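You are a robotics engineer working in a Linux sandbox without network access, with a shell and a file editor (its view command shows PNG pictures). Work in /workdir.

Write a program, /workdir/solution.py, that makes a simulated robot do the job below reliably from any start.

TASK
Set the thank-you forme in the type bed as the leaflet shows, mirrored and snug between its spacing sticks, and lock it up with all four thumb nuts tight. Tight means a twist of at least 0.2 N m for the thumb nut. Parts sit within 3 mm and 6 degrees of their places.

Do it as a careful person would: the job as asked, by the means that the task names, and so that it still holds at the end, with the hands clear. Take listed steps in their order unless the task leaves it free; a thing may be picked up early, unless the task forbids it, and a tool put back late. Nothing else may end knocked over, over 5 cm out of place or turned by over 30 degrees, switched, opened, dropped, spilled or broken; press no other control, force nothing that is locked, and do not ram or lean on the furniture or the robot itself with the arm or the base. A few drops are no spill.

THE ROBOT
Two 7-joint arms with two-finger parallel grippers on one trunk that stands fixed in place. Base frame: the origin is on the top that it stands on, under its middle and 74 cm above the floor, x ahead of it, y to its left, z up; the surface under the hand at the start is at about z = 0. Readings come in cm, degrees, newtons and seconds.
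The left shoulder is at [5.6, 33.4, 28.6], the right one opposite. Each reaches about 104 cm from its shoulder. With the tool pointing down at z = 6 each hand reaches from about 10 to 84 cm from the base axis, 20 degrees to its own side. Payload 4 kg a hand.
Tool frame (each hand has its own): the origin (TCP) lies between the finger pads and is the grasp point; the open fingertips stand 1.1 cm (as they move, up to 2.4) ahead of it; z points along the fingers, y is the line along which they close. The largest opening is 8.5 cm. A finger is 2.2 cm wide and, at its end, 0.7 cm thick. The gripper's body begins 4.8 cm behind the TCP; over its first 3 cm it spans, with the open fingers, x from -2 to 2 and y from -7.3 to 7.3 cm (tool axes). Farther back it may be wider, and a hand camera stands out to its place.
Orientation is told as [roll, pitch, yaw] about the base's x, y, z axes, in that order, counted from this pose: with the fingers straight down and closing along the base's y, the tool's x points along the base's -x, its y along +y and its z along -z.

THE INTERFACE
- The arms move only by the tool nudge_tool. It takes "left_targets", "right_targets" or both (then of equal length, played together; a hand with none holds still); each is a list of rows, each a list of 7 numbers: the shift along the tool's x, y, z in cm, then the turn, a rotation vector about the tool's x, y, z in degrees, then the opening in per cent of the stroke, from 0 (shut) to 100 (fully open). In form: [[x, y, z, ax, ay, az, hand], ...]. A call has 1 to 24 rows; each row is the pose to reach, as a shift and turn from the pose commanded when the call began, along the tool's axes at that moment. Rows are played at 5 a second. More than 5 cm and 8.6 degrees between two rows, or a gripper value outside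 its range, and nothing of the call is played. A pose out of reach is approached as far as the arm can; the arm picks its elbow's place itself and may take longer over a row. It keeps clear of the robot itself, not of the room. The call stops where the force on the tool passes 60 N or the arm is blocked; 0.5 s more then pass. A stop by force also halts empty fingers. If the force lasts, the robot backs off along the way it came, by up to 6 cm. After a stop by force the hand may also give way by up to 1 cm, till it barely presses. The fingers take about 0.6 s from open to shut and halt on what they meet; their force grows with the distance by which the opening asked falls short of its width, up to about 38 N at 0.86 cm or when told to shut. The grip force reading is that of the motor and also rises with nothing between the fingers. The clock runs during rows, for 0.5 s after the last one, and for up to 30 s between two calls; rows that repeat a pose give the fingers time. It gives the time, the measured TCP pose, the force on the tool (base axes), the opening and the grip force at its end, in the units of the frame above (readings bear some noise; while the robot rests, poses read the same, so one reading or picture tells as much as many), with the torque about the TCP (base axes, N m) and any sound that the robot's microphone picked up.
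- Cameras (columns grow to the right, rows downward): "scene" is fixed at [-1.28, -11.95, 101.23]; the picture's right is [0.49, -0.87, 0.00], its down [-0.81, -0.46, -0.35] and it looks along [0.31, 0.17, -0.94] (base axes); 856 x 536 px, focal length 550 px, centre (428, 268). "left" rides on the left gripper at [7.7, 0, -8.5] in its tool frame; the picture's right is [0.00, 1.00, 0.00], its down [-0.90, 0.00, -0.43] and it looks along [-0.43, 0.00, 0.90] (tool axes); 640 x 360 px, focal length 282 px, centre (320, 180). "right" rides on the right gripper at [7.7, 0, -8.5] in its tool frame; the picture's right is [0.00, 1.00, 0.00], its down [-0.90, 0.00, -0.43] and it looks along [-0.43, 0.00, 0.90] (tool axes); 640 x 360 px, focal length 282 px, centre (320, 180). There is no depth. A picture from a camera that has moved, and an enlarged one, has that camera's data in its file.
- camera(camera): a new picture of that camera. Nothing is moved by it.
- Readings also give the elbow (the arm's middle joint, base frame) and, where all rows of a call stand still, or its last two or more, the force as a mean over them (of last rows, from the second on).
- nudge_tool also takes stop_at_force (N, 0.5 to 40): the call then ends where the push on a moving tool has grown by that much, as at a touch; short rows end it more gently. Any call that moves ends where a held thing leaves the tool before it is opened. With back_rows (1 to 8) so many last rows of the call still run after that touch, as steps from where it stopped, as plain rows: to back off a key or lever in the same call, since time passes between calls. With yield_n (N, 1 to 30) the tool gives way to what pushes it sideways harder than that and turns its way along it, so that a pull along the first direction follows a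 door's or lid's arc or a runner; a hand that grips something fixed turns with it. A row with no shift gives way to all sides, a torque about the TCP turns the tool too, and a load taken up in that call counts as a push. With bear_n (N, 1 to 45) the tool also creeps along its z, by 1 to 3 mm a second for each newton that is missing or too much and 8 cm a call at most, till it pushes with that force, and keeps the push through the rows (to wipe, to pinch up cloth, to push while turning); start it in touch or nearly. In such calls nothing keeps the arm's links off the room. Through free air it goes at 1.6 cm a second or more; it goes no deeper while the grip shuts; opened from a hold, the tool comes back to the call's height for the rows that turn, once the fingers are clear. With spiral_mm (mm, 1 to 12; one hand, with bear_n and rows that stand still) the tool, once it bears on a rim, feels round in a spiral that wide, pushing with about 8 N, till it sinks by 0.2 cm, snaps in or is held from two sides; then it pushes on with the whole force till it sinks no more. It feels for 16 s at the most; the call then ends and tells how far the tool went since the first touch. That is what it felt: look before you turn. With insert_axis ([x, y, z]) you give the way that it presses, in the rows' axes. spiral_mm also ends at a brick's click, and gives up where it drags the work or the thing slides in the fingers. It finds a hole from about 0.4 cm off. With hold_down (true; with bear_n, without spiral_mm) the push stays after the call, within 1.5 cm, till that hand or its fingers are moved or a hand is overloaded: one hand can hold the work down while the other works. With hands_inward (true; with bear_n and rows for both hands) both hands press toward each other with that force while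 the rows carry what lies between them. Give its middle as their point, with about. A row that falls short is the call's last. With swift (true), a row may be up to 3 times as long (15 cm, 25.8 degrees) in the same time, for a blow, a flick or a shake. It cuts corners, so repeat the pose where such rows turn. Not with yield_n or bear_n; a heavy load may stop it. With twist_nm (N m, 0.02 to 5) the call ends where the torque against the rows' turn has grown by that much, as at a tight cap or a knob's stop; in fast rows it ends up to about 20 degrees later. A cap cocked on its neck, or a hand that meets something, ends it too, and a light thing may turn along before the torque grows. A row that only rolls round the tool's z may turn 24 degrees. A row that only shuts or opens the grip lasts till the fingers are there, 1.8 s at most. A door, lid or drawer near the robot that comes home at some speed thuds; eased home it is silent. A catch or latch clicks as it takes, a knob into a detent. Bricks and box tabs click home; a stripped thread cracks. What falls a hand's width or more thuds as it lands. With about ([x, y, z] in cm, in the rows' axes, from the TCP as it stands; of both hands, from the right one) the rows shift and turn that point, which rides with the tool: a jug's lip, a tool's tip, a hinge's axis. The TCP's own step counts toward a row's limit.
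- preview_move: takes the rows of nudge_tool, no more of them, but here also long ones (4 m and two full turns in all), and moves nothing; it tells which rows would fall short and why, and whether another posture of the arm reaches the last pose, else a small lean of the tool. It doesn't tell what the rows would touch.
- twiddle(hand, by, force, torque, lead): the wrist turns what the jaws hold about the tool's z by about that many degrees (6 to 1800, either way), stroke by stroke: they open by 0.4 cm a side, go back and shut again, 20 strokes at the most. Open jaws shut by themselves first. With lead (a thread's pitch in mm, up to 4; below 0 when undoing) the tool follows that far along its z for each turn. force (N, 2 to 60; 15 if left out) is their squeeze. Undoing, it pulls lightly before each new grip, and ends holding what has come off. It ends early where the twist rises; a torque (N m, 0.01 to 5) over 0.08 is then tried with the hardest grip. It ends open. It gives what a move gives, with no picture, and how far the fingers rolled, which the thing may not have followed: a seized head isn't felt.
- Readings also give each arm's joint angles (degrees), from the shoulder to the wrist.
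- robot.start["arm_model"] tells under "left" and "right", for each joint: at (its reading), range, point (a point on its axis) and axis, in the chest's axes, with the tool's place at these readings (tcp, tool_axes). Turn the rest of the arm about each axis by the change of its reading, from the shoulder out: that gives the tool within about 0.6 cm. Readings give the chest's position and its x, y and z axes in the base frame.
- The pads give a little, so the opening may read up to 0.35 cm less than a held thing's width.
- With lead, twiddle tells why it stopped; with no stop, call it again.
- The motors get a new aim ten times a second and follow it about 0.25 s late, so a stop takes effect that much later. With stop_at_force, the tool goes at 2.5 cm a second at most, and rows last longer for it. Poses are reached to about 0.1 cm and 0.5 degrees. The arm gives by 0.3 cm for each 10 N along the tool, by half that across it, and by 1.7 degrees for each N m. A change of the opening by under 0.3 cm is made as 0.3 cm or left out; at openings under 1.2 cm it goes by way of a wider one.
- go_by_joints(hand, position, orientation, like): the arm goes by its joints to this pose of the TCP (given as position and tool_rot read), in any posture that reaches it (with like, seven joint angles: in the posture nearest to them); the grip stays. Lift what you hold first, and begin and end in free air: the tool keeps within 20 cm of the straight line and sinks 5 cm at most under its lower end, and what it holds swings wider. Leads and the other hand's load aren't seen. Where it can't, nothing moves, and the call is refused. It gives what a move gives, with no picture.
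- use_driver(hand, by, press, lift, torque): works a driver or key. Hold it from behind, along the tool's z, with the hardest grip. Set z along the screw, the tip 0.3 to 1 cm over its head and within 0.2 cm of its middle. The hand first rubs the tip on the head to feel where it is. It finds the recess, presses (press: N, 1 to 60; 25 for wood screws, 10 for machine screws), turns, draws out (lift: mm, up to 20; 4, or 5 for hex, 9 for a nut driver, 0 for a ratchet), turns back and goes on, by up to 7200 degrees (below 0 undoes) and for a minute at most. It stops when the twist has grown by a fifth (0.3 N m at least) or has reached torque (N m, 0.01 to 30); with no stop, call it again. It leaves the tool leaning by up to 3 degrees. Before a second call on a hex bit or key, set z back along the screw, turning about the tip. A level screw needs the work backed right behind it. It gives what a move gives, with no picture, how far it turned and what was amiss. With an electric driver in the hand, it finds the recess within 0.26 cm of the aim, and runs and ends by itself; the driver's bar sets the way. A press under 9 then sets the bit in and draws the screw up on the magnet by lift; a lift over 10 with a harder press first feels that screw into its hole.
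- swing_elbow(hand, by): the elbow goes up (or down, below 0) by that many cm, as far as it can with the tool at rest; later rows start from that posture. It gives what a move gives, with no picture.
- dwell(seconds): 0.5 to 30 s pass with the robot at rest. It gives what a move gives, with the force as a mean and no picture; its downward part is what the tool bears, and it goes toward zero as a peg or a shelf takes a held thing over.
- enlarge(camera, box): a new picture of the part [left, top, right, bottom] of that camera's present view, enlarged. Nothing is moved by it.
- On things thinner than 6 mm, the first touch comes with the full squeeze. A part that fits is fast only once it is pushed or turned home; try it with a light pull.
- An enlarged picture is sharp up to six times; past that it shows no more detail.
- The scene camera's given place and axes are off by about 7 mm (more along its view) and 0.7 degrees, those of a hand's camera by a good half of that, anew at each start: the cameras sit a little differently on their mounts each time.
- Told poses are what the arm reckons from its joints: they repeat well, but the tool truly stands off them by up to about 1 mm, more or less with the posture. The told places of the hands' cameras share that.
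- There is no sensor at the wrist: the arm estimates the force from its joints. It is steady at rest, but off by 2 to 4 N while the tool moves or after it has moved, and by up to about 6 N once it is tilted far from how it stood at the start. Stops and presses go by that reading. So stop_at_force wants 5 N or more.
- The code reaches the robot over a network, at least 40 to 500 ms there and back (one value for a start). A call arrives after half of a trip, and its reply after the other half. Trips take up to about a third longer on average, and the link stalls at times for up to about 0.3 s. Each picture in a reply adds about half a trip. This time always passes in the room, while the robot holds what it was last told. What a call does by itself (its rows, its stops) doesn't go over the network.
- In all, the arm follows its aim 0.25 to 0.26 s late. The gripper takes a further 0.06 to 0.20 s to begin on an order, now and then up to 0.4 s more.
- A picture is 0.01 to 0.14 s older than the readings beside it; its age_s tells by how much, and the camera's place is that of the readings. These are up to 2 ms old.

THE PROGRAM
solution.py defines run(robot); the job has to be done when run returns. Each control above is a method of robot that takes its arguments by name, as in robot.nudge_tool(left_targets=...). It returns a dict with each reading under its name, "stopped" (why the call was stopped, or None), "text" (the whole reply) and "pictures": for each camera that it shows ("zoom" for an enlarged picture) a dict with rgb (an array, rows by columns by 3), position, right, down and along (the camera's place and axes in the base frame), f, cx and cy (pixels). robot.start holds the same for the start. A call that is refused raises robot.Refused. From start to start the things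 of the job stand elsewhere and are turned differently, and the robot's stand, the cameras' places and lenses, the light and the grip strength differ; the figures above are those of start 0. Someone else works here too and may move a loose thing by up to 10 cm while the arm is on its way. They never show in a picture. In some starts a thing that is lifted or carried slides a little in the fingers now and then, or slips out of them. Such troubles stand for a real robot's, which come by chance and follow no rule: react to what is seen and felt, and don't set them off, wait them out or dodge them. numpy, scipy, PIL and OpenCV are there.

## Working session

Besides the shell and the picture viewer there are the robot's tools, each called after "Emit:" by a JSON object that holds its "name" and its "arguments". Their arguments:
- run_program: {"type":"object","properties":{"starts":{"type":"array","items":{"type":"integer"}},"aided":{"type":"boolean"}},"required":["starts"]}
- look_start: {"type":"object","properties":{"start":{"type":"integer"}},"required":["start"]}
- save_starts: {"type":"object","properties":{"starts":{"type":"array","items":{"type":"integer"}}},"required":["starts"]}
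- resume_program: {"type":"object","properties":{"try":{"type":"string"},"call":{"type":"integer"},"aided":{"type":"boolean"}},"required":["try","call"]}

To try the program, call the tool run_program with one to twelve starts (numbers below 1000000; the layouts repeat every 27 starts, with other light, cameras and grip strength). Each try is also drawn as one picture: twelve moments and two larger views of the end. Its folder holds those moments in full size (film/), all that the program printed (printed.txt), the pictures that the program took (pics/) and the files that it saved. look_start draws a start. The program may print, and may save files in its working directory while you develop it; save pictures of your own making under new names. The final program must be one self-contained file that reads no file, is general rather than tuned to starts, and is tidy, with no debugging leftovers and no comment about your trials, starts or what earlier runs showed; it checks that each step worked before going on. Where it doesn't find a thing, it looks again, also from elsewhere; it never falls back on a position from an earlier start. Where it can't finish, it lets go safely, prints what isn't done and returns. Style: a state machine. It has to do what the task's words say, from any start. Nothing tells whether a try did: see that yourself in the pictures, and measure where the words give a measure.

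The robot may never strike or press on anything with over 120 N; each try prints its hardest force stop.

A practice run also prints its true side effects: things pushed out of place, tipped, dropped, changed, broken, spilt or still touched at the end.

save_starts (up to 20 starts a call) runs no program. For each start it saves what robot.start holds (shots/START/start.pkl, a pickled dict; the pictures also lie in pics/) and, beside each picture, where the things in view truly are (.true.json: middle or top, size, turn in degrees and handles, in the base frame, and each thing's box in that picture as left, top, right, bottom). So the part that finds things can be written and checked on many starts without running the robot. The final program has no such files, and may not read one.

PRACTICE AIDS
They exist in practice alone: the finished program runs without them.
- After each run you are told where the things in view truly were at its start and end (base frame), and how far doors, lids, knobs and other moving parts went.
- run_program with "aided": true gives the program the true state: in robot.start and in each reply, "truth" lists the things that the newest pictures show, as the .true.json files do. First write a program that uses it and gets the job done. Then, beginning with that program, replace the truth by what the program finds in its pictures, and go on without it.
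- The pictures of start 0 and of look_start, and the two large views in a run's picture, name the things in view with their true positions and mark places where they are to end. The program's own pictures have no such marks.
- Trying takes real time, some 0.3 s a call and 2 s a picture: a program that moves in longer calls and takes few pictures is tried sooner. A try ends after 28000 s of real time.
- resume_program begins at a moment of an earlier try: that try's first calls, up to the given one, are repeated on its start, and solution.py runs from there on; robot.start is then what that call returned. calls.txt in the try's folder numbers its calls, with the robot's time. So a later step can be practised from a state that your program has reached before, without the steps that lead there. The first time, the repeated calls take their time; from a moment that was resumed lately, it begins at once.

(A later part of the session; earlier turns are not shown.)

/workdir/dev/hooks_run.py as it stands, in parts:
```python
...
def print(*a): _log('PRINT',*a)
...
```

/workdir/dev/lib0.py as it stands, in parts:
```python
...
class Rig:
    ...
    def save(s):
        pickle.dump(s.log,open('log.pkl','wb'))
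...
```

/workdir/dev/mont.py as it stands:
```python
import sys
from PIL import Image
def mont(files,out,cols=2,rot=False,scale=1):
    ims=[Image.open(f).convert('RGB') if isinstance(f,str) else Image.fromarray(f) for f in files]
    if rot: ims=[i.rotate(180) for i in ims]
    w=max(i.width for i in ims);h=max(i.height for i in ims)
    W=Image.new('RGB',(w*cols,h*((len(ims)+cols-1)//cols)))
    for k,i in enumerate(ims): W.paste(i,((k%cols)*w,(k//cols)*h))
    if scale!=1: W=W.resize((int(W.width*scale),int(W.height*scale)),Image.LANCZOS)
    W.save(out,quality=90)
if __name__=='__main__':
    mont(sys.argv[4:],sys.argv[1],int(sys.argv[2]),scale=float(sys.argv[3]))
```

View /workdir/runs/045_start239/film.png

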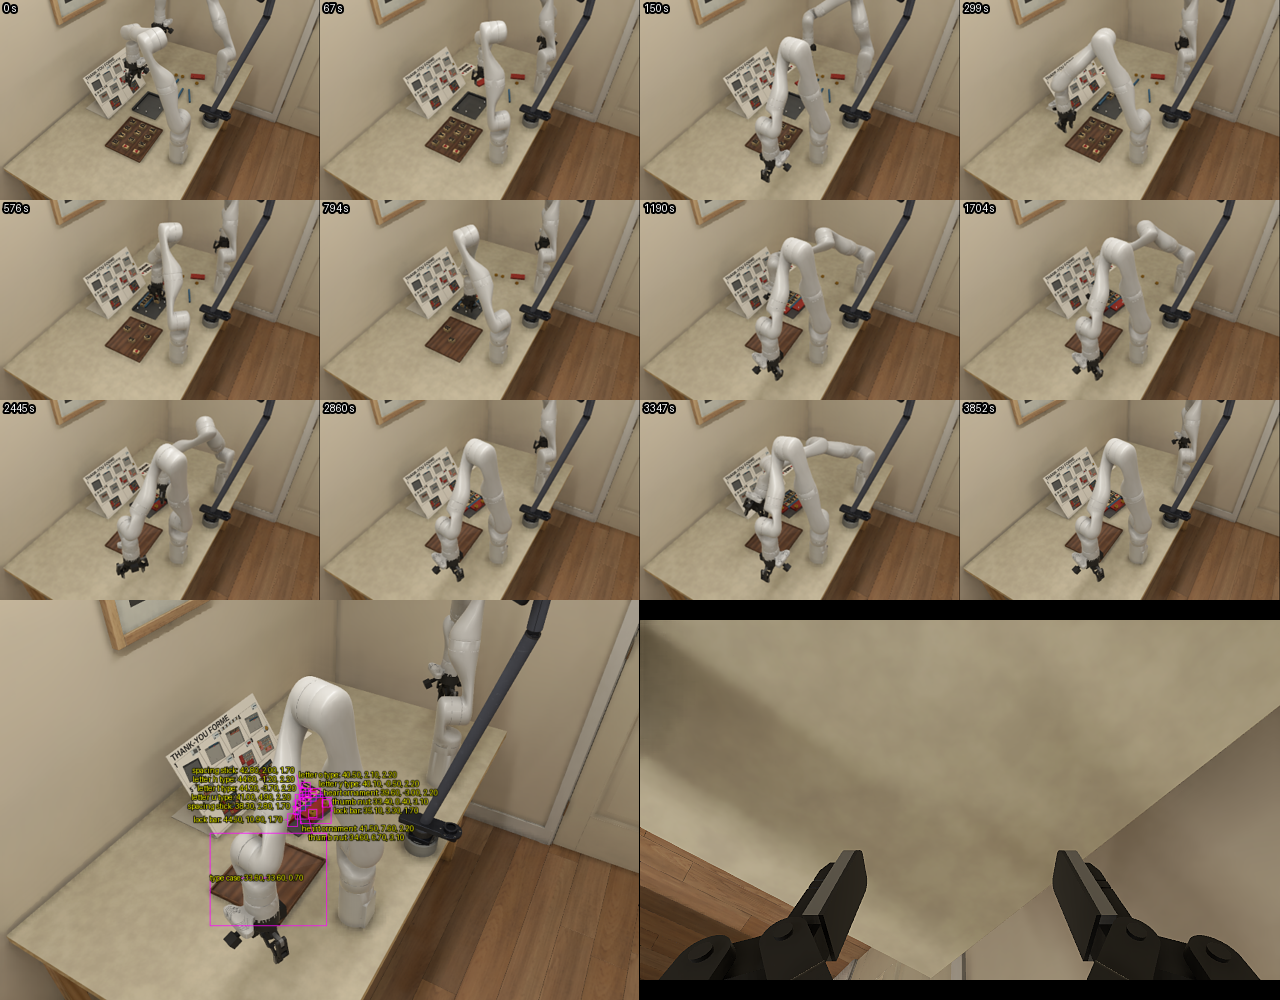

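```bash
cd /workdir/dev; sed -n 1,420p p4_job.py
```

```text
# ---------------------------------------------------------------- gripping

UP = np.array([0, 0, 1.0])
SMALL_LEANS, LARGE_LEANS = range(-35, 36, 5), range(-60, 61, 5)


def twins(shape, pose):
    """The poses in which a part looks the same as in this one."""
    step = {"stick": 180, "nut": 30}.get(shape.kind, 360)
    return [pose @ turn(z=yaw) for yaw in range(0, 360, step)]


def deviation(shape, pose, goal):
    """How far a part is from a goal, as a shift and a turn in the goal's axes."""
    if shape is NUT:
        pose = pose @ turn(z=-heading((inv(goal) @ pose)[:, 0]))
    if shape.name in (STICK.name, "H", "O") and pose[:3, 0] @ goal[:3, 0] < 0:
        pose = pose @ turn(z=180)
    return between(goal, pose)


def settled(thing):
    """The thing as it would lie flat, with the least turn."""
    axes = thing.pose[:3, :3].T
    if thing.shape is NUT:
        axes = [axes[2], unit(np.cross(axes[2], np.cross(UP, axes[2])))]
    axis = max([*axes, *np.negative(axes)], key=lambda axis: axis[2])
    tilt = unit(np.cross(axis, UP)) * np.degrees(np.arccos(min(axis[2], 1)))
    return Thing(thing.shape, moved(thing.pose, (0, 0, 0, *tilt)))


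def righted(thing):
    """A tumbled thing after the quarter turn that brings it nearer to standing right way up."""
    pose = settled(thing).pose
    axes = [np.cross(pose[:3, 2], UP), pose[:3, 1], pose[:3, 2]]
    axis = next(axis for axis in axes
                if norm(axis[:2]) > 0.9 and np.abs(axis @ pose[:3, :3]) @ thing.shape.size < STROKE)
    return Thing(thing.shape, moved(pose, (0, 0, 0, *(90 * axis))))


@dataclass
class Grip:
    """A way to hold a part: its pose in the tool's frame, and its width between the pads.

    With a cant, the hand is tipped toward one finger as it takes the part."""
    cost: float
    held: np.ndarray
    width: float
    cant: float

    def tool(self, pose):
        return pose @ inv(self.held)

    def taking(self, pose):
        tips = shift(z=fingertip(self.width))
        return self.tool(pose) @ tips @ turn(x=self.cant) @ inv(tips)


def grips(thing, tips, leans=None, cants=(0,)):
    """Ways to grip a thing from above, with the fingertips at these heights over its foot.

    Without leans the grip is square: upright, in the middle and across the thing's own y."""
    flat = settled(thing)
    shape, pose, foot = flat.shape, flat.pose, flat.foot
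    height = 2 * (pose[2, 3] - foot)
    if shape is not NUT:
        jaws = [(12 * (axis != 1), heading(pose[:, axis]), shape.size[axis])
                for axis in (range(3) if leans else [1])
                if abs(pose[2, axis]) < 0.5 and shape.size[axis] < STROKE]
    elif abs(pose[2, 2]) < 0.5:
        jaws = [(0, heading(pose[:, 2]) + 90, shape.size[0])]
    else:
        jaws = [(0, heading(pose[:, 0]) + yaw, shape.size[0]) for yaw in range(0, 180, 30)]
    far = 2.5 if shape.size[0] > STROKE > height else 0.45
    found = []
    for (cost, yaw, width), side, tip, lean, offset, cant in product(
            jaws, (-90, 90), tips, leans or [0], (0, far, -far) if leans else [0], cants):
        level = foot + max(tip, 0.2 + 1.1 * abs(np.sin(np.radians(lean))) + 0.4 * abs(cant), height - 3.5)
        tool = (shift(*pose[:2, 3], level) @ turn(z=yaw + side) @ shift(offset) @ turn(y=lean)
                @ DOWN @ shift(z=-fingertip(width)))
        found.append(Grip(cost + 12 * (offset != 0) + 15 * (tip != tips[0]) + 40 * abs(cant),
                          inv(tool) @ pose, width, 50 * cant / (width + 1.5)))
    return found


def carrying_grips(thing, leans=SMALL_LEANS, cants=(0,)):
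    return grips(thing, (0.75, 1.35) if thing.shape.kind == "sort" else (0.3, 0.85), leans, cants)


def touches(thing):
    """Ways to set the shut fingertips on the middle of a thing's highest face or edge."""
    points = apply(thing.pose, thing.shape.body)
    top = shift(*points[points[:, 2] > points[:, 2].max() - 0.2].mean(axis=0))
    tools = [top @ shift(z=1.1 * abs(np.sin(np.radians(lean)))) @ turn(z=yaw) @ turn(y=lean) @ DOWN
             @ shift(z=-fingertip(0)) for yaw, lean in product(range(0, 360, 15), SMALL_LEANS)]
    return [Grip(0, inv(tool) @ thing.pose, 0, 0) for tool in tools]


def hand_room(tool, width, opening, boxes):
    """The least distance of the hand from the boxes while the fingers move from a width to an opening."""
    fingers = apply(tool, [point for gap in np.linspace(width, opening, 3) for point in finger_points(gap)])
    centres = np.vstack([fingers, apply(tool, HAND_BALLS[3:, :3])])
    radii = np.r_[np.zeros(len(fingers)), HAND_BALLS[3:, 3]]
    return np.min(np.array([centres[:, 2], *(box_distance(centres, *box) for box in boxes)]) - radii)


@dataclass
class Transfer:
    """A planned move of the present thing, and the state that ends it."""
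    arm: Arm
    grip: Grip
    opening: float
    goal: np.ndarray
    finish: object


# ---------------------------------------------------------------- the job

# Where to look for parts, in the bed's frame: beside it, then before it and on its other side.
SURVEY = [(38, 12), (8, 32), (-14, 6), (-16, 28), (-37, 26), (-36, 2)]
CLEAR_HEIGHT = 8      # of the hand over a grip, on its way to it or from it
HOVER_HEIGHT = 3      # of the hand over a grip, for the last look at the part
CARRY_HEIGHT = 4.6    # of a carried part's foot over the table: over the studs and nuts
SLACK = 0.2           # how far each finger opens to let go
SNUG = 0.12           # how far past touching a push is aimed; the arm gives by that much
THREAD = 0.6          # how far a nut runs down its stud
SEATED, TIGHT = 0.25, 0.5     # torques on a nut in N m, with a margin for the error of the reading
LAST_PULL = 66        # over two facets of a nut's rim, so that even a slipping grip gives all that it can
FIRM_GRIP = 35        # newtons; a weaker grip slips on a nut not far above the torque that is asked
MOST_TRIES, MOST_TROUBLES = 16, 20


def around(point, radius):
    return np.add(point, np.c_[circle(radius, corners=8), np.zeros(8)])


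def works_at(arm, tool):
    return arm.reaches(tool) and arm.reaches(raised(tool, CLEAR_HEIGHT))


class Job:
    """The state machine. Each state is a method that returns the next one."""

    def __init__(self, robot):
        self.rig = Rig(robot)
        self.arm = self.rig.arms[0]
        self.slots = leaflet_slots()
        self.bed = self.leaflet = self.case = None
        self.things, self.survey_views = [], []
        self.slot = self.thing = self.transfer = self.missing = None
        self.jammed = False
        self.troubles = 0

    def run(self):
        state = self.find_bed
        while state:
            try:
                state = state()
            except (Trouble, ValueError, cv2.error) as trouble:
                print(f"{state.__name__}: {trouble}")
                self.troubles += 1
                if state == self.finish:
                    break
                state = self.recover if self.troubles < MOST_TROUBLES else self.finish
        left = [slot.label for slot in self.slots if not slot.done]
        print(f"Not done: {', '.join(left)}." if left else "The forme is set and locked up.")

    # ---- what is known of the table

    def placed(self, slot):
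        """The part of a slot as it sits when it is in place."""
        return Thing(slot.shape, self.bed @ slot.pose)

    def known(self, kind=None):
        """The loose and the placed parts, or those of one kind."""
        things = self.things + [self.placed(slot) for slot in self.slots if slot.filled]
        return [thing for thing in things if thing is not self.thing and kind in (None, thing.shape.kind)]

    def higher_than(self, thing):
        return [other for other in self.known() if other.pose[2, 3] > thing.pose[2, 3] + 0.25]

    def is_new(self, thing):
        return all(norm(thing.pose[:3, 3] - old.pose[:3, 3]) > 1.1 for old in self.known(thing.shape.kind))

    def lacks(self, shape):
        return (sum(thing.shape is shape for thing in self.things)
                < sum(slot.shape is shape and not slot.filled for slot in self.slots))

    def in_bed(self, pose, margin=0):
        offset = (inv(self.bed) @ pose)[:2, 3] - BED_MIDDLE[:2]
        return bool(np.all(np.abs(offset) < BED.size[:2] / 2 + margin))

    def on_table(self, pose):
        """Whether a place is off the robot and the leaflet, whose pictures look like the parts."""
        return all(box_distance(pose[:3, 3], *box[:2]) > -0.5 for box in self.rig.obstacles)

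    def floor(self, pose):
        """The level of the table, the case's floor or the bed's plate under a pose."""
        if self.in_bed(pose):
            return PLATE_Z
        return float(levels(pose[:3, 3], [(self.case.pose, CASE.size)] if self.case else []))

    def boxes(self, pose, radius=14):
        """What stands round a pose, the present thing apart."""
        boxes = [(self.bed @ place, size) for place, size in BED_BOXES]
        boxes += [(self.case.pose @ place, size) for place, size in CASE_BOXES if self.case]
        boxes += [(thing.pose, size) for thing in self.known() for size in thing.shape.boxes]
        return [box for box in boxes if box_distance((*pose[:2, 3], 1), *box) < radius]

    def remember(self, seen):
        for thing in seen:
            if not any(slot.filled and slot.shape is thing.shape and apart(self.bed @ slot.pose, thing.pose) < 1.5
                       for slot in self.slots):
                self.things = [old for old in self.things if apart(old.pose, thing.pose) > 1.1] + [thing]

    def lose(self, shape, place):
        """Forgets the present thing and has it looked for, starting at a place."""
        self.things = [thing for thing in self.things if thing is not self.thing]
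        self.missing = shape, np.array([*place[:2, 3], 0])
        return self.search

    def doubt_forme(self):
        """Marks the parts of the forme that can be seen whole, to be looked at again."""
        for slot, following in zip(self.slots, self.slots[1:]):
            slot.doubted = slot.filled and (slot.shape.kind == "sort" or slot.shape is STICK and not following.filled)

    def sits_in(self, slot, thing):
        error = deviation(slot.shape, thing.pose, self.bed @ slot.pose)
        if slot.shape is NUT:
            return norm(error[:2]) < 0.5 and error[2] < THREAD + 0.4 and thing.pose[2, 2] > 0.95
        return norm(error[:2]) < (0.3 if slot.shape is BAR else 0.22) and error[2] < 0.3 and norm(error[3:]) < 3

    def before_slot(self, thing):
        """Whether a sort or stick stands on the plate, ready to be slid into its slot."""
        x, y, z, *turned = deviation(thing.shape, thing.pose, self.bed @ self.slot.pose)
        return (thing.shape.kind in ("sort", "stick") and thing.upright
                and -0.4 < x < 2.5 and -0.4 < y < 4.6 and abs(z) < 0.3 and norm(turned) < 12)

    def free_spots(self, thing):
        """Poses for a thing on bare table, near it and toward the bed first."""
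        bare = [(view, view.mask("table")) for view in self.survey_views]
        grid = np.array(list(product(np.linspace(-1, 1, 9), repeat=3))) * (thing.shape.size / 2 + 2.5)
        middle = apply(self.bed, BED_MIDDLE)[:2]
        places = sorted(product(np.arange(18, 60, 3.0), np.arange(-45, 50, 3.0)),
                        key=lambda place: norm(place - thing.pose[:2, 3]) + 0.5 * norm(place - middle))
        for place, yaw in product(places, (0, 45, -45, 90, -90, 135, -135, 180)):
            pose = turn(z=yaw) @ thing.pose
            pose[:3, 3] = *place, thing.pose[2, 3] - thing.foot
            area = apply(pose, grid) * (1, 1, 0)
            if (np.any([sample(mask, view.project(area)[None])[0] for view, mask in bare], axis=0).all()
                    and all(box_distance(area + (0, 0, 0.7), *box[:2]).min() > 0.6
                            for box in self.boxes(pose) + self.rig.obstacles)):
                yield pose

    # ---- looking

    def look_at(self, point, height, unlike=()):
        """Brings a camera over the point: as squarely as it can, or else from other sides than these views."""
        sights = [(point - view.pose[:3, 3])[:2] / height for view in unlike]
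        options = []
        for arm, yaw, lean, ahead, aside in product(self.rig.arms, range(0, 360, 30), (0, 12, -12, 24, -24),
                                                    (0.15, 0.45), (0, 0.4, -0.4)):
            outward = heading(point - arm.shoulder)
            attitude = turn(z=outward) @ turn(y=lean) @ turn(z=yaw - outward) @ DOWN
            sight = apply(turn(z=yaw), (ahead, aside, -1))
            x, y, z = sight @ (attitude @ CAMERA)[:3, :3]
            tool = shift(*(point - sight * height - apply(attitude, CAMERA[:3, 3]))) @ attitude
            if abs(x / z) < 0.55 and -0.12 < y / z < 0.1 and arm.reaches(tool, 2):
                slant = -min(norm(sight[:2] - other) for other in sights) if sights else norm(sight[:2])
                options.append((60 * slant + abs(lean) + self.effort(arm, tool), arm, tool))
        if not options:
            raise Trouble("no camera can be brought there")
        _, arm, tool = min(options, key=lambda option: option[0])
        self.arm, arm.opening = arm, STROKE
        arm.travel(tool)

    def look_at_bed(self, radius=0):
        """Renews the bed's pose from where the hand is, searching within a radius. Tells whether it was seen."""
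        view = self.arm.look(apply(self.bed, BED_MIDDLE + BED.corners * (1 + radius / 10)))
        level = raised(self.bed, -self.bed[2, 3])
        view.hide(self.known())
        if self.arm.holding:
            view.hide([Thing(self.thing.shape, self.arm.pose @ self.transfer.grip.held)])
        bed = fit(BED, level, [view], (0.1, 0.1, 0.03, 0.02, 0.02, 0.1), 0.3)
        if bed.quality < 0.7:
            nearby = [level @ shift(*step) for step in product(range(-radius, radius + 1, 3), repeat=2)]
            pushed = best_fit(BED, nearby, [view], (1, 1, 0.03, 0.02, 0.02, 3), 2)
            bed = pushed if pushed.quality > max(0.7, bed.quality + 0.15) else bed
        if bed.quality > GOOD_FIT:
            self.bed = shift(*bed.pose[:3, 3]) @ turn(z=heading(bed.pose[:, 0]))
        return bed.quality > GOOD_FIT

    def overlook_bed(self):
        """Looks down on the whole bed, which may have been pushed out of its place."""
        self.look_at(apply(self.bed, (7, 6, PLATE_Z)), 26)
        self.look_at_bed(9)

    def scan(self, point, height, radius, sorts):
        """Looks down on the table round a point. Returns the view, if any, and the parts that lie flat."""
        try:
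            self.look_at(point, height)
        except Trouble:
            return None, []
        view = self.arm.look(around(point, radius))
        self.survey_views = (self.survey_views + [view])[:14]
        for pose, length, width in view.blobs("case", 0):
            if abs(length - CASE.size[0]) < 3 and abs(width - CASE.size[1]) < 3:
                case = best_fit(CASE, [pose, pose @ turn(z=90)], [view], reach=2)
                if case.quality > GOOD_FIT and view.shows(apply(case.pose, CASE.edges[:, 0])).mean() > 0.76:
                    self.case = case
        seen = find_plain_parts(view, self.floor)
        for rivals in islice(match_glyphs(view, point, radius, self.floor), 18) if sorts else ():
            place = rivals[0].pose[:3, 3]
            if self.on_table(rivals[0].pose):
                seen += find_sorts(self.arm.look(around(place, 3.5)), place, 1.5, self.floor)
        return view, sorted((thing for thing in seen if self.on_table(thing.pose)), key=lambda thing: thing.quality)

    def silhouettes(self, shape, pose, views):
        supports = [(place, size) for place, size in self.boxes(pose, shape.size.max() / 2 + 2)
                    if max(size[:2]) > 0.6 or shape is not BAR]
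        return Silhouettes(shape, views, self.known(shape.kind), supports)

    def examine(self, shape, pose):
        """Looks at a place from three sides. Returns the new part there, whichever way up it lies, or None."""
        point, views = np.array([*pose[:2, 3], 2]), []
        for _ in range(3):
            self.look_at(point, 20, views)
            views.append(self.arm.look(around(point, shape.size.max() / 2 + 3)))
        silhouettes = self.silhouettes(shape, pose, views)
        thing = silhouettes.anywhere(pose)
        if thing.quality < FAIR_FIT or not self.is_new(thing):
            return None
        if shape.kind != "sort":
            thing = silhouettes.sharpened(thing.pose)
            if shape is not NUT and thing.pose[2, 2] < 0:
                thing.pose = thing.pose @ turn(y=180)
        elif thing.pose[2, 2] > 0.99:
            flat = settled(thing)
            support = levels(apply(flat.pose, 0.85 * shape.body), silhouettes.supports).max()
            flat.pose = raised(flat.pose, support - flat.foot)
            return next(filter(None, (self.see_again(view, flat) for view in views)), None)
        return thing if thing.quality > FAIR_FIT else None

    def see_again(self, view, thing):
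        """The thing as the view shows it near its known pose, or None."""
        shape = thing.shape
        if shape.kind == "sort" and not thing.upright:
            seen = self.silhouettes(shape, thing.pose, [view]).near(thing.pose)
            return seen if seen.quality > FAIR_FIT else None
        view.hide(self.higher_than(thing))
        if shape.kind == "sort":
            sorts = find_sorts(view, thing.pose[:3, 3], 1.2, lambda _: thing.foot)
            seen = next((sort for sort in sorts if sort.shape is shape), None)
        else:
            seen = best_fit(shape, lookalikes(shape, thing.pose), [view])
        if seen is None or seen.quality < FAIR_FIT:
            return None
        # An H all but looks the same turned round; the first close looks settle which way it lies.
        if shape.name != "H" or self.in_bed(seen.pose) or self.slot.tries > 4:
            seen.pose = thing.pose @ motion(deviation(shape, seen.pose, thing.pose))
        return seen

    def measure_hold(self):
        """Sees how the thing sits in the fingers, in which it may have slid."""
        arm, grip, shape = self.arm, self.transfer.grip, self.thing.shape
        if not arm.holding:
            raise Trouble(f"the {shape.name} has left the fingers")
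        pads = arm.pose @ shift(z=fingertip(grip.width) - 0.5)
        from_pads = inv(pads) @ arm.pose @ grip.held
        view = arm.look(apply(pads @ from_pads, 1.2 * shape.corners))

        def local_pose(x, view):
            return inv(view.pose) @ pads @ motion(x) @ from_pads

        x, quality = fit_edges(shape, [view], local_pose, (0.3, 0.03, 0.3, 0.1, 0.3, 0.2), 0.5)
        if x[2] < 0.25:
            x, quality = fit_edges(shape, [view], local_pose, (0.3, 0.03, 0.005, 0.1, 0.1, 0.2), 0.25)
        if quality > 0.45:
            grip.held = inv(arm.pose) @ pads @ motion(x) @ from_pads

    # ---- planning

    def effort(self, arm, tool):
        """A cost for bringing an arm to a pose from where it is."""
        return 8 * (arm is not self.arm) + abs(arm.stance(tool)[5] - arm.roll) / 30 + arm.strain(tool)

    def handiest(self, ways):
        """The arm and the pose, of those given, that take the least effort."""
        ways = [way for way in ways if works_at(*way)]
        if not ways:
            raise Trouble("no hand reaches there")
        return min(ways, key=lambda way: self.effort(*way))

    def plan(self, thing, options, goals, finish):
        """The cheapest Transfer that takes the thing to the first goal that can be reached, or None."""
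        picks, boxes = [], self.boxes(thing.pose)
        for grip in options:
            tool = grip.taking(thing.pose)
            arms = [arm for arm in self.rig.arms if works_at(arm, tool)]
            spare = next((spare for spare in (1.4, 0.9, 0.6, 0.4)
                          if arms and hand_room(tool, grip.width, grip.width + 1.6 * spare, boxes) > 0.05), None)
            if spare:
                cost = grip.cost + 14 / spare + 60 * norm(tool[:2, 2]) + sum(
                    50 * (tool[:3, 1] @ failed[:3, 1]) ** 2 / (1 + 2 * norm(tool[:3, 3] - failed[:3, 3]))
                    for failed in self.slot.failed_grips)
                picks += [(cost + self.effort(arm, tool), arm, grip, grip.width + spare) for arm in arms]
        for goal in goals if picks else ():
            boxes, best, least = self.boxes(goal), None, np.inf
            alike = [goal] if finish == self.drag else twins(thing.shape, goal)
            for (cost, arm, grip, opening), twin in product(sorted(picks, key=lambda pick: pick[0]), alike):
                tool = grip.tool(twin)
                if (cost < least and works_at(arm, tool) and cost + arm.strain(tool) < least
                        and hand_room(tool, grip.width, grip.width + 2 * SLACK, boxes) > 0.03):
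                    best, least = Transfer(arm, grip, opening, twin, finish), cost + arm.strain(tool)
            if best:
                return best
        return None

    def plan_fitting(self, thing):
        """The move that ends with a sort, bar or nut in its slot."""
```

```bash
cd /workdir/dev; sed -n 420,1000p p4_job.py
```

```text
        """The move that ends with a sort, bar or nut in its slot."""
        shape, goal = thing.shape, self.bed @ self.slot.pose
        if not thing.upright:
            return None
        if shape is BAR:
            return self.plan(thing, grips(thing, [0.55]), [raised(goal, rise) for rise in (1.05, 1.9)], self.lay_bar)
        if shape is NUT:
            return self.plan(thing, grips(thing, [0.45]), [goal], self.start_nut)
        options = grips(thing, STICK.size[2] + np.array([0.14, 0.4]))
        for grip in options:
            grip.held = grip.held @ shift(-0.2)
        return self.plan(thing, options, [goal], self.slide_sort)

    def plan_entry(self, thing):
        """The move that stands a sort or stick on the plate before its slot."""
        offsets = ([(0.35, 2.1)] if thing.shape is STICK
                   else [(0.3, 1.6), (0.3, 2.5), (0.8, 1.6), (1.8, 1.6), (1.8, 3.9)])
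        goals = [self.bed @ self.slot.pose @ shift(*offset) for offset in offsets]
        return self.plan(thing, carrying_grips(thing), goals, self.put_down)

    def plan_righting(self, thing):
        """The move that gives a tumbled part a quarter turn."""
        goals = islice(self.free_spots(righted(thing)), 160)
        return self.plan(thing, carrying_grips(thing, LARGE_LEANS), goals, self.put_down)

    def plan_aside(self, thing, onward=lambda thing: True):
        """The move that lays the thing on bare table, where onward has a move for it."""
        def goals():
            spots = islice(self.free_spots(settled(thing)), 400)
            return islice((spot for spot in spots if onward(Thing(thing.shape, spot))), 40)

        return (self.plan(thing, carrying_grips(thing), goals(), self.put_down)
                or self.plan(thing, carrying_grips(thing, LARGE_LEANS, (0, -1, 1)), goals(), self.put_down))

    def plan_drag(self, thing):
        """The move that draws the thing along under the fingertips, to where it can be gripped."""
        def suits(goal):
            way = [apply(pose, thing.shape.body) for pose in np.linspace(thing.pose, goal, 10)[1:]]
            return (all(box_distance(np.add(way, (0, 0, 0.3)), pose, size).min() > rounding
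                        for pose, size, rounding in obstacles)
                    and self.plan(Thing(thing.shape, goal), carrying_grips(thing), [goal], None))

        obstacles = self.rig.obstacles + [(*box, 0) for box in self.boxes(thing.pose, 20)]
        goals = (shift(*step) @ thing.pose for length in (9, 4, 13) for step in circle(length, corners=12))
        return self.plan(thing, touches(thing), filter(suits, goals), self.drag)

    def plan_levelling(self, thing):
        """The move that presses down the high side of a thing that hangs aslant, as a bar cocked on its studs."""
        rise = 2 * (settled(thing).foot - thing.foot)
        return self.plan(thing, touches(thing), [raised(thing.pose, -rise)], self.drag) if rise > 0.3 else None

    def plan_approach(self, thing):
        """The next move of the thing toward its slot."""
        if not settled(thing).upright:
            onward = self.plan_righting
        else:
            onward = self.plan_fitting if thing.shape in (BAR, NUT) else self.plan_entry
        return onward(thing) or self.plan_aside(thing, onward) or self.plan_drag(thing) or self.plan_levelling(thing)

    # ---- handling

    def let_go(self):
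        arm = self.arm
        self.thing.pose = self.transfer.goal
        arm.set_fingers(max(arm.gap, self.transfer.grip.width) + 2 * SLACK)
        arm.line(raised(arm.pose, 0.8), raised(arm.pose, 2.2), raised(arm.pose, CLEAR_HEIGHT))

    def pusher(self, slot, x, y, z, yaw):
        """The tool's pose with the shut fingertips at a place in a stick's slot."""
        return self.bed @ slot.pose @ shift(x, y, z + fingertip(0) - 0.25) @ turn(z=yaw) @ DOWN

    def reach_over(self, slot):
        """Brings a hand over a stick's slot. Returns its turn against the slot."""
        self.arm, tool = self.handiest((arm, self.pusher(slot, 4, 1, 0, yaw))
                                       for arm in self.rig.arms for yaw in (0, 180)
                                       if all(works_at(arm, self.pusher(slot, x, 2, 0, yaw)) for x in (0, 9)))
        self.arm.opening = STROKE
        yaw = heading(-(inv(self.bed) @ tool)[:, 0])
        self.arm.travel(self.pusher(slot, 0, 1, CLEAR_HEIGHT, yaw))
        self.look_at_bed()
        return yaw

    def push_home(self, slot, offset, yaw):
        """Pushes a stick up to the line above it and along to the side fence, where the fingers have room."""
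        arm = self.arm
        end, side = STICK.size[:2] / 2 + 1.12
        x, y = np.maximum(offset, 0) + 0.55
        arm.set_fingers(0)
        for start, stop in (((0, side + y), (0, side - SNUG)), ((end + x, 0.7), (end - SNUG, 0.7))):
            start, stop = (self.pusher(slot, *place, 0, yaw) for place in (start, stop))
            if hand_room(start, 0, 0, self.boxes(start)) > 0:
                if arm.line(raised(start, 3.5)) or arm.feel(start):
                    raise Trouble("the fingers met something on their way down")
                if arm.feel(stop, stop, stop, start, step=0.3):
                    arm.line(start)
                arm.line(raised(start, 3.5))
        arm.line(self.pusher(slot, 0, 0, CLEAR_HEIGHT, yaw), step=3)
        arm.set_fingers(STROKE)

    def thread_on(self):
        """Lowers the held part over the tips of its studs."""
        arm, shape, grip = self.arm, self.thing.shape, self.transfer.grip
        goal = self.placed(self.slot)
        if shape is NUT:
            goal.pose = goal.pose @ turn(z=heading((inv(goal.pose) @ arm.pose @ grip.held)[:, 0]))
        touch = raised(grip.tool(goal.pose), STUD_Z - goal.foot)
        arm.feel(raised(touch, 0.35))
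        arm.feel(raised(touch, -0.55), step=0.15)
        if arm.pose[2, 3] > touch[2, 3] - 0.3:
            arm.feel_round()
        if arm.pose[2, 3] > touch[2, 3] - 0.3 or apart(arm.pose, touch) > 0.5:
            raise Trouble(f"the {shape.name} did not go onto its stud")

    def reach_round_nut(self):
        """Lowers the open fingers round the nut on its stud, with room to turn it. Returns the tool's pose."""
        loose = Thing(NUT, raised(self.bed @ self.slot.pose, THREAD))
        ways = product(self.rig.arms, [grip.tool(loose.pose) for grip in grips(loose, [0.3])])
        arm, tool = self.handiest((arm, tool) for arm, tool in ways if arm.reaches(tool @ turn(z=LAST_PULL)))
        self.arm, arm.opening = arm, NUT.size[0] + 1
        arm.travel(raised(tool, CLEAR_HEIGHT))
        place = inv(self.bed) @ tool
        self.look_at_bed()
        tool = self.bed @ place
        if arm.line(raised(tool, 2)) or arm.feel(tool):
            raise Trouble("the fingers met something on their way down")
        return tool

    def leave_nut(self):
        self.arm.line(raised(self.arm.pose, 2.5))
        self.arm.opening = STROKE
        self.arm.line(raised(self.arm.pose, CLEAR_HEIGHT - 2.5))

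    # ---- states

    def find_bed(self):
        """Looks for the bed from where the hands are, then from the free room between their places at the start."""
        for arm in self.rig.arms:
            self.bed = find_bed(arm.look())
            if self.bed is not None:
                return self.find_leaflet
        middle = np.mean([self.rig.robot.start[f"{arm.name}_position"][1] for arm in self.rig.arms])
        for bearing, arm, yaw in product((0, 25, -20, 50), self.rig.arms, (60, 100)):
            tool = (shift(*arm.shoulder[:2], 34) @ turn(z=-arm.side * bearing) @ shift(30)
                    @ turn(z=-arm.side * (yaw - bearing / 2)) @ turn(y=-12) @ DOWN)
            if abs(tool[1, 3] - middle) < 27:
                arm.fly(tool)
                self.bed = find_bed(arm.look())
                if self.bed is not None:
                    return self.find_leaflet
        raise Trouble("the bed is not to be seen")

    def find_leaflet(self):
        """Locates the leaflet with the scene camera, and once more with the arms out of its view."""
        for _ in range(2):
            view = View(self.rig.call("camera", camera="scene")["pictures"]["scene"])
            self.leaflet = find_leaflet([view], self.bed)
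            self.rig.learn_room(self.bed, *self.leaflet)
            for arm in self.rig.arms:
                arm.park()
        return self.calibrate

    def calibrate(self):
        """Finds how each camera sits on its mount, and how it sees the table, from views of the bed."""
        for self.arm in self.rig.arms[::-1]:
            arm, middle = self.arm, apply(self.bed, BED_MIDDLE)
            facing = shift(*middle) @ turn(z=heading(middle - arm.shoulder))
            rolls = np.array([-135, -80, -25, 25, 80, 135]) * (1 if arm.roll < 0 else -1)
            views = []
            for roll, aside, height in zip(rolls, (8, -8, 8, -8, 8, -8), (20, 10, 20, 10, 10, 20)):
                poses = [facing @ turn(y=-lean) @ turn(z=180 + roll) @ shift(2, y, height) @ DOWN
                         for lean in (0, 8, -8, 16, -16) for y in (aside, -aside, 0)]
                pose = next(filter(arm.reaches, poses), None)
                if pose is not None:
                    arm.travel(pose)
                    views.append(arm.look(apply(self.bed, BED_MIDDLE + 1.1 * BED.corners)))
            x, quality = fit_edges(
                BED, views, lambda x, view: inv(view.pose @ motion(x[6:])) @ self.bed @ motion(x),
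                (2, 2, 0.01, 0.02, 0.02, 5, 0.4, 0.4, 0.6, 0.4, 0.4, 0.4), 1.5)
            if len(views) < 3 or quality < GOOD_FIT:
                raise Trouble("the cameras could not be calibrated on the bed")
            self.bed = self.bed @ motion(x * (1, 1, 0, 0, 0, 1, *[0] * 6))
            arm.mount_error = arm.mount_error @ motion(x[6:])
            rim = apply(self.bed, BED_MIDDLE + (BED.edges[:, 0] - BED_MIDDLE) * (1.25, 1.25, 0))
            colours = np.vstack([sample(view.log_colour, view.project(rim)[None])[0][view.shows(rim)]
                                 for view in views])
            arm.table_colour = np.median(colours - colours[:, 1:2], axis=0)
        self.rig.learn_room(self.bed, *self.leaflet)
        return self.find_case if self.leaflet[1] > 0.8 else self.study_leaflet

    def study_leaflet(self):
        """Locates the leaflet with the hand cameras, when much of it is hidden from the scene camera."""
        views = []
        for x in (25, 8, -9):
            with suppress(Trouble):
                self.look_at(apply(self.bed, (x, -8, 4)), 34)
                views.append(self.arm.look())
        if views:
            self.leaflet = max(self.leaflet, find_leaflet(views, self.bed), key=lambda found: found[1])
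            self.rig.learn_room(self.bed, *self.leaflet)
        return self.find_case

    def find_case(self):
        """Locates the type case, and reads the sorts in it."""
        for spot in [SURVEY[0], *circle(8, SURVEY[0], corners=4), *SURVEY[1:]]:
            self.remember(self.scan(apply(self.bed, (*spot, 0)), 34, 24, False)[1])
            if self.case:
                self.remember(self.scan(self.case.pose[:3, 3], 34, 16, True)[1])
                break
        return self.survey

    def survey(self):
        """Notes where the other parts lie."""
        for spot in SURVEY[1:]:
            self.remember(self.scan(apply(self.bed, (*spot, 0)), 34, 30, False)[1])
        return self.next_step

    def next_step(self):
        """Turns to the first step of the leaflet that is not done."""
        self.thing = None
        self.slot = next((slot for slot in self.slots if not slot.done), self.slots[-1])
        if any(slot.doubted for slot in self.slots) and not any(self.in_bed(thing.pose) for thing in self.things):
            return self.inspect
        self.slot.tries += 1
        if self.slot.done or self.slot.tries > MOST_TRIES:
            return self.finish
        return self.spin_down if self.slot.filled else self.choose

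    def choose(self):
        """Settles on the part to move for the present slot, and on its move."""
        slot, goal = self.slot, self.bed @ self.slot.pose
        candidates = sorted((thing for thing in self.things if thing.shape is slot.shape),
                            key=lambda thing: apart(thing.pose, goal) - 20 * self.in_bed(thing.pose, 2))
        for self.thing in candidates:
            if self.sits_in(slot, self.thing):
                return self.accept
        for self.thing in self.things:
            if self.in_bed(self.thing.pose, 1) and (self.jammed or self.thing.shape is not slot.shape):
                self.transfer = self.plan_aside(self.thing)
                if self.transfer:
                    return self.approach
        if self.jammed:
            return self.tamp
        self.thing = None
        for self.thing in candidates:
            ready = self.before_slot(self.thing)
            if ready or slot.shape.name == "O":
                self.thing.pose = goal @ motion(deviation(slot.shape, self.thing.pose, goal))
            if ready and slot.shape is STICK:
                return self.push_stick
            self.transfer = ready and self.plan_fitting(self.thing) or self.plan_approach(self.thing)
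            if self.transfer:
                return self.approach
        fellows = [thing for thing in self.things if thing.shape.kind == slot.shape.kind]
        return self.lose(slot.shape, (self.thing or next(iter(fellows), self.placed(slot))).pose)

    def search(self):
        """Looks for a missing part: where it was lost, then over the case and the whole table."""
        shape, place = self.missing
        if self.in_bed(shift(*place), 3):
            self.overlook_bed()
        aside = apply(turn(z=140 * self.slot.tries), (5, 0, 0))
        spots = [place] + [apply(self.bed, (*spot, 0)) + aside for spot in SURVEY + [BED_MIDDLE[:2]]]
        if shape.kind == "sort" and self.case:
            spots += [apply(self.case.pose, (*quarter, 0)) for quarter in rectangle(*CASE.size[:2] / 2)]
        for spot in sorted(spots, key=lambda spot: norm(spot - place)):
            view, seen = self.scan(spot, 30, 18 if shape.kind == "sort" else 25, shape.kind == "sort")
            fresh = [thing for thing in seen[::-1] if thing.shape is shape and self.is_new(thing)]
            self.remember(thing for thing in seen if thing not in fresh and (thing.shape.glyph or self.is_new(thing)))
            patches = view.blobs(shape.kind, 2, self.known(shape.kind) + fresh) if view else []
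            strays = [pose for pose, length, _ in patches
                      if 0.4 * shape.size.max() < length < shape.size.max() + 4 and self.on_table(pose)]
            for pose in [thing.pose for thing in fresh] + sorted(strays, key=lambda pose: norm(pose[:3, 3] - spot)):
                if self.lacks(shape):
                    with suppress(Trouble):
                        self.remember(filter(None, [self.examine(shape, pose)]))
            if not self.lacks(shape):
                return self.next_step
        self.slot.tries += 3
        return self.next_step

    def approach(self):
        """Brings the hand over the thing and takes a last close look at it."""
        thing, grip = self.thing, self.transfer.grip
        arm = self.arm = self.transfer.arm
        arm.opening = self.transfer.opening
        tool = grip.taking(thing.pose)
        self.slot.failed_grips.append(tool)
        arm.travel(raised(tool, CLEAR_HEIGHT))
        self.slot.failed_grips.pop()
        if self.in_bed(thing.pose):
            self.look_at_bed()
        arm.line(raised(tool, HOVER_HEIGHT))
        seen = self.see_again(arm.look(thing.surroundings()), thing)
        if seen:
            change, thing.pose = between(thing.pose, seen.pose), seen.pose
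            if norm(change[:3]) < 0.5 and norm(change[3:]) < 5:
                return self.drag if self.transfer.finish == self.drag else self.pick
        arm.line(raised(tool, CLEAR_HEIGHT))
        return self.next_step if seen else self.lose(thing.shape, thing.pose)

    def pick(self):
        """Grips the thing."""
        arm, thing, grip = self.arm, self.thing, self.transfer.grip
        tool = grip.taking(thing.pose)
        self.slot.failed_grips.append(tool)
        if arm.feel(raised(tool, 2.2), tool):
            raise Trouble("the fingers met something on their way down")
        arm.set_fingers(0)
        if abs(arm.gap - grip.width) > (0.35 if thing.upright and not grip.cant else 0.6):
            arm.set_fingers(self.transfer.opening)
            raise Trouble(f"the fingers did not close squarely on the {thing.shape.name}")
        self.slot.failed_grips.pop()
        grip.held = shift(*between(arm.pose, tool)[:3] * (1, 0, 1)) @ grip.held
        return self.slide_sort if self.transfer.finish == self.slide_sort else self.carry

    def carry(self):
        """Takes the thing over its goal, clear of all that stands on the way."""
        arm, shape, grip = self.arm, self.thing.shape, self.transfer.grip
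        here, goal = Thing(shape, arm.pose @ grip.held), Thing(shape, self.transfer.goal)
        arm.load = apply(grip.held, shape.corners)
        stopped = arm.line(raised(arm.pose, max(0, CARRY_HEIGHT - here.foot)), step=1.2)
        if stopped:
            raise Trouble(stopped)
        arm.travel(raised(grip.tool(goal.pose), CARRY_HEIGHT - goal.foot), step=2.5)
        self.measure_hold()
        if self.in_bed(goal.pose):
            place = inv(self.bed) @ goal.pose
            self.look_at_bed()
            self.transfer.goal = self.bed @ place
        return self.transfer.finish

    def put_down(self):
        self.arm.feel(raised(self.transfer.grip.tool(self.transfer.goal), -0.06))
        self.let_go()
        return self.next_step

    def drag(self):
        """Moves the thing toward its goal under the shut fingertips, and has it looked for there."""
        start, end = (raised(self.transfer.grip.tool(pose), -0.25) for pose in (self.thing.pose, self.transfer.goal))
        self.arm.set_fingers(0)
        self.arm.line(raised(start, 1))
        self.arm.line(start, start, end, step=1, stop_at_force=3 * TOUCH)
        self.arm.line(raised(self.arm.pose, 3))
        self.arm.set_fingers(STROKE)
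        self.arm.line(raised(self.arm.pose, CLEAR_HEIGHT - 3))
        return self.lose(self.thing.shape, self.transfer.goal)

    def slide_sort(self):
        """Sets the sort against its neighbour and the stick above its line, with a light push."""
        goal = self.transfer.goal = self.bed @ self.slot.pose
        ahead = between(goal, self.thing.pose)[1]
        way = [self.thing.pose @ shift(z=0.12), goal @ shift(0.25, ahead, 0.12), goal @ shift(0.25, 0.1, 0.08),
               goal @ shift(-SNUG, 0.05, 0.06), goal @ shift(-SNUG, -SNUG, 0.05), goal @ shift(-SNUG / 2, -SNUG / 2)]
        self.arm.feel(*map(self.transfer.grip.tool, way))
        self.let_go()
        return self.check

    def push_stick(self):
        """Pushes the stick that lies before its slot into it."""
        yaw = self.reach_over(self.slot)
        seen = self.see_again(self.arm.look(self.thing.surroundings()), self.thing)
        if seen is None or not self.before_slot(seen):
            return self.lose(STICK, self.thing.pose)
        self.push_home(self.slot, deviation(STICK, seen.pose, self.bed @ self.slot.pose)[:2], yaw)
        return self.check

    def tamp(self):
        """Closes the forme up at each stick, after a lock bar has found no room beside it."""
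        self.thing, self.jammed = None, False
        for slot in self.slots:
            if slot.shape is STICK and slot.filled:
                self.push_home(slot, (0.35, 0.6), self.reach_over(slot))
        self.doubt_forme()
        return self.next_step

    def lay_bar(self):
        """Threads the bar onto its studs as far as the fingers have room, and lets it slide home."""
        arm = self.arm
        self.thread_on()
        arm.feel(raised(arm.pose, self.transfer.grip.tool(self.transfer.goal)[2, 3] - arm.pose[2, 3]), step=0.2)
        self.transfer.goal = self.bed @ self.slot.pose
        self.let_go()
        return self.check

    def start_nut(self):
        """Sets the nut on its stud, down to where the thread begins."""
        self.thread_on()
        self.let_go()
        return self.check

    def spin_down(self):
        """Spins the nut down its thread until it is seated on the bar."""
        tool = self.reach_round_nut()
        arm = self.arm
        for _ in range(5):
            report = self.rig.call("twiddle", hand=arm.name, by=1800, lead=1, torque=SEATED)["stopped"] or ""
            arm.opening = arm.gap
            if report:
                break
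            arm.feel(shift(*tool[:3, 3]) @ turn(z=heading(-arm.pose[:, 0])) @ DOWN)
        self.slot.seated = "torque asked" in report
        self.leave_nut()
        return self.tighten

    def tighten(self):
        """Gives the nut a last pull with the hardest grip. A weak grip takes it farther by turning very slowly."""
        self.reach_round_nut()
        arm = self.arm
        try:
            arm.set_fingers(0)
            if arm.holding:
                weakness = max(0.0, FIRM_GRIP - float(arm.reading("gripper_force")))
                stopped = arm.twist(LAST_PULL, TIGHT, calls=1 + int(1.5 * weakness))
                self.slot.tight = "torque grew" in stopped if stopped else self.slot.seated
        finally:
            arm.set_fingers(NUT.size[0] + 1)
        self.leave_nut()
        return self.check

    def sees_placed(self, slot):
        """Whether a picture from where the hand is shows the slot's part in its place."""
        goal = self.placed(slot)
        view = self.arm.look(goal.surroundings())
        view.hide(self.higher_than(goal))
        if slot.shape is NUT:
            seen = best_fit(NUT, [goal.pose, raised(goal.pose, THREAD)], [view], (0.04, 0.04, 0.5, 0.1, 0.1, 1), 0.3)
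            slot.tight = slot.tight and seen.pose[2, 3] < goal.pose[2, 3] + THREAD / 2
        else:
            seen = fit(slot.shape, goal.pose, [view], reach=0.3)
        return seen.quality > FAIR_FIT and self.sits_in(slot, seen)

    def check(self):
        """Sees whether the part sits in its slot."""
        slot = self.slot
        if self.look_at_bed() and self.sees_placed(slot):
            return self.accept
        self.overlook_bed()
        if self.sees_placed(slot):
            return self.accept
        slot.filled = slot.tight = False
        self.jammed = slot.shape is BAR
        return self.lose(slot.shape, self.bed @ slot.pose)

    def accept(self):
        """Books the part as placed. The forme is looked over when it is complete, and again at the end."""
        self.slot.filled, self.jammed = True, False
        self.things = [thing for thing in self.things if thing is not self.thing]
        if self.slot.shape in (STICK, NUT) and all(slot.done for slot in self.slots if slot.shape is self.slot.shape):
            self.doubt_forme()
        return self.next_step

    def inspect(self):
        """Looks from above whether the bed and the parts in doubt are still in their places."""
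        self.overlook_bed()
        for slot in self.slots:
            doubted, slot.doubted = slot.doubted, False
            if doubted and not self.sees_placed(slot):
                slot.filled = False
                return self.lose(slot.shape, self.bed @ slot.pose)
        return self.next_step

    def recover(self):
        """Puts back what the hand still holds, or else frees the hand and has the part looked for."""
        arm = self.arm
        self.rig.call("dwell", seconds=1)
        if arm.holding:
            goals = (goal for goal in chain([self.thing.pose], self.free_spots(self.thing))
                     if works_at(arm, self.transfer.grip.tool(goal)))
            self.transfer.goal, self.transfer.finish = next(goals, self.thing.pose), self.put_down
            return self.carry
        place = arm.pose if arm.opening == 0 or self.thing is None else self.thing.pose
        arm.line(raised(arm.pose, max(0, 12 - arm.pose[2, 3])))
        arm.set_fingers(STROKE)
        if self.slot is None:
            return self.find_bed
        if self.in_bed(place, 6):
            self.doubt_forme()
        return self.lose(self.thing.shape, place) if self.thing else self.next_step

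    def finish(self):
        """Sets down what is still held and takes both hands away, open."""
        if self.arm.holding:
            self.arm.feel(raised(self.arm.pose, -CARRY_HEIGHT - 1))
            self.let_go()
        for arm in (self.arm, self.arm.other):
            if not arm.parked:
                arm.line(raised(arm.pose, max(0, 12 - arm.pose[2, 3])))
                arm.opening = STROKE
                arm.park()
        return None


def run(robot):
    Job(robot).run()
```

```bash
cd /workdir/runs/045_start239; grep -n "twiddle" calls.txt | tail -12; awk '{print $1,$2,$4}' calls.txt | sed -n 690,800p | awk '{printf "%s:%s:%s ", $1,$2,substr($3,1,3)}'; echo; ls pics | sed -n 1,6p; ls pics | grep png | awk 'NR>225 && NR<290' | tr '\n' ' '
```

```text
550:550 1254.0 s twiddle
600:600 1462.5 s twiddle
602:602 1534.8 s twiddle
604:604 1599.8 s twiddle
639:639 1785.8 s twiddle
641:641 1808.6 s twiddle
698:698 2037.7 s twiddle
700:700 2110.7 s twiddle
702:702 2152.6 s twiddle
755:755 2371.7 s twiddle
757:757 2444.7 s twiddle
759:759 2519.3 s twiddle
690:1966.3:nud 691:1968.4:nud 692:1968.6:enl 693:1968.9:enl 694:1970.4:nud 695:1970.6:enl 696:1972.4:nud 697:1974.5:nud 698:2037.7:twi 699:2039.0:nud 700:2110.7:twi 701:2112.0:nud 702:2152.6:twi 703:2154.1:nud 704:2155.8:nud 705:2159.5:nud 706:2159.8:enl 707:2161.8:nud 708:2164.1:nud 709:2165.8:nud 710:2174.1:nud 711:2179.6:nud 712:2185.1:nud 713:2190.6:nud 714:2196.1:nud 715:2201.6:nud 716:2207.1:nud 717:2212.6:nud 718:2218.1:nud 719:2223.6:nud 720:2229.1:nud 721:2234.6:nud 722:2240.1:nud 723:2245.6:nud 724:2251.1:nud 725:2256.6:nud 726:2262.9:nud 727:2264.4:nud 728:2265.9:nud 729:2267.6:nud 730:2267.8:enl 731:2268.1:enl 732:2271.2:nud 733:2274.1:nud 734:2276.8:nud 735:2279.5:nud 736:2281.2:nud 737:2281.4:enl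 738:2284.4:nud 739:2286.2:nud 740:2288.1:nud 741:2291.0:nud 742:2293.7:nud 743:2293.9:enl 744:2294.2:enl 745:2295.8:nud 746:2298.1:nud 747:2299.6:nud 748:2301.7:nud 749:2301.9:enl 750:2302.2:enl 751:2303.7:nud 752:2303.9:enl 753:2305.9:nud 754:2308.0:nud 755:2371.7:twi 756:2373.0:nud 757:2444.7:twi 758:2446.0:nud 759:2519.3:twi 760:2520.8:nud 761:2522.5:nud 762:2524.5:nud 763:2525.8:swi 764:2526.0:enl 765:2528.0:nud 766:2530.1:nud 767:2531.8:nud 768:2537.3:nud 769:2542.8:nud 770:2548.3:nud 771:2553.8:nud 772:2559.3:nud 773:2566.0:nud 774:2571.5:nud 775:2577.0:nud 776:2582.5:nud 777:2588.1:nud 778:2593.5:nud 779:2599.0:nud 780:2605.3:nud 781:2610.8:nud 782:2616.3:nud 783:2621.8:nud 784:2623.3:nud 785:2624.8:nud 786:2626.6:nud 787:2626.8:enl 788:2627.1:enl 789:2629.8:nud 790:2630.0:enl 791:2630.4:enl 792:2630.7:enl 793:2631.0:enl 794:2631.3:enl 795:2631.7:enl 796:2634.0:nud 797:2634.2:enl 798:2636.0:nud 799:2636.2:enl 800:2637.9:enl 
000_left.json
000_left.png
000_right.json
000_right.png
000_scene.json
000_scene.png
1233_zoom.png 1234_zoom.png 1235_zoom.png 1236_zoom.png 1237_zoom.png 1238_zoom.png 1239_zoom.png 123_zoom.png 1240_zoom.png 1241_zoom.png 1242_zoom.png 1243_zoom.png 1244_zoom.png 1245_zoom.png 1246_zoom.png 1247_zoom.png 1249_zoom.png 124_zoom.png 1251_zoom.png 1254_zoom.png 1256_zoom.png 1257_zoom.png 1258_zoom.png 1259_zoom.png 1260_zoom.png 1261_zoom.png 1262_zoom.png 1264_zoom.png 1266_zoom.png 1269_zoom.png 1271_zoom.png 1272_zoom.png 1273_zoom.png 1274_zoom.png 1275_zoom.png 1276_zoom.png 1277_zoom.png 1278_zoom.png 1279_zoom.png 1280_zoom.png 1281_zoom.png 1282_zoom.png 1283_zoom.png 1284_zoom.png 1285_zoom.png 1286_zoom.png 1291_zoom.png 1292_zoom.png 1293_zoom.png 1294_zoom.png 1295_zoom.png 1296_zoom.png 1298_zoom.png 1299_zoom.png 1300_zoom.png 1301_zoom.png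 1305_zoom.png 1311_zoom.png 1313_zoom.png 1315_zoom.png 1325_zoom.png 1327_zoom.png 1329_zoom.png 1331_zoom.png 
```

```bash
cd /workdir/runs/045_start239/pics; python3 -c "
from PIL import Image
import glob
fs=['790_zoom.png','794_zoom.png','795_zoom.png','797_zoom.png']
ims=[Image.open(f) for f in fs]
print([i.size for i in ims])
W=Image.new('RGB',(1280,720))
for k,i in enumerate(ims): W.paste(i.resize((640,360)),((k%2)*640,(k//2)*360))
W.save('/workdir/v/k239.png')
"; cat 795_zoom.json; cat /workdir/dev/last.py
```

```text
import sys,glob,re,os
from PIL import Image, ImageDraw
import numpy as np
from mont import mont
ims=[]
for d in sorted(glob.glob('/workdir/runs/%03d_*'%int(sys.argv[1]))):
    L=[l.split() for l in open(d+'/calls.txt') if l[0].isdigit()]
    k=max(i for i,l in enumerate(L) if l[3]=='enlarge')
    while L[k-1][3]=='enlarge': k-=1
    pics=sorted(glob.glob(d+'/pics/*_zoom.png'),key=lambda f:int(os.path.basename(f).split('_')[0]))
    back=sum(l[3]=='enlarge' for l in L[k:])
    im=Image.open(pics[-back]).convert('RGB'); w,h=im.size
    im=im.crop(((w-h*1.15)//2,0,(w+h*1.15)//2,h)).resize((460,400),Image.LANCZOS); ImageDraw.Draw(im).text((4,4),d.split('start')[1],fill=(255,255,0)); ims.append(np.array(im))
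mont(ims,'/workdir/v/last%s.png'%sys.argv[1],4)Traceback (most recent call last):
  File "<string>", line 5, in <module>
    ims=[Image.open(f) for f in fs]
         ~~~~~~~~~~^^^
    fp = builtins.open(filename, "rb")
FileNotFoundError: [Errno 2] No such file or directory: '790_zoom.png'
cat: 795_zoom.json: No such file or directory
```

View /workdir/v/k239.png

```text
The path /workdir/v/k239.png does not exist. Please provide a valid path.
```

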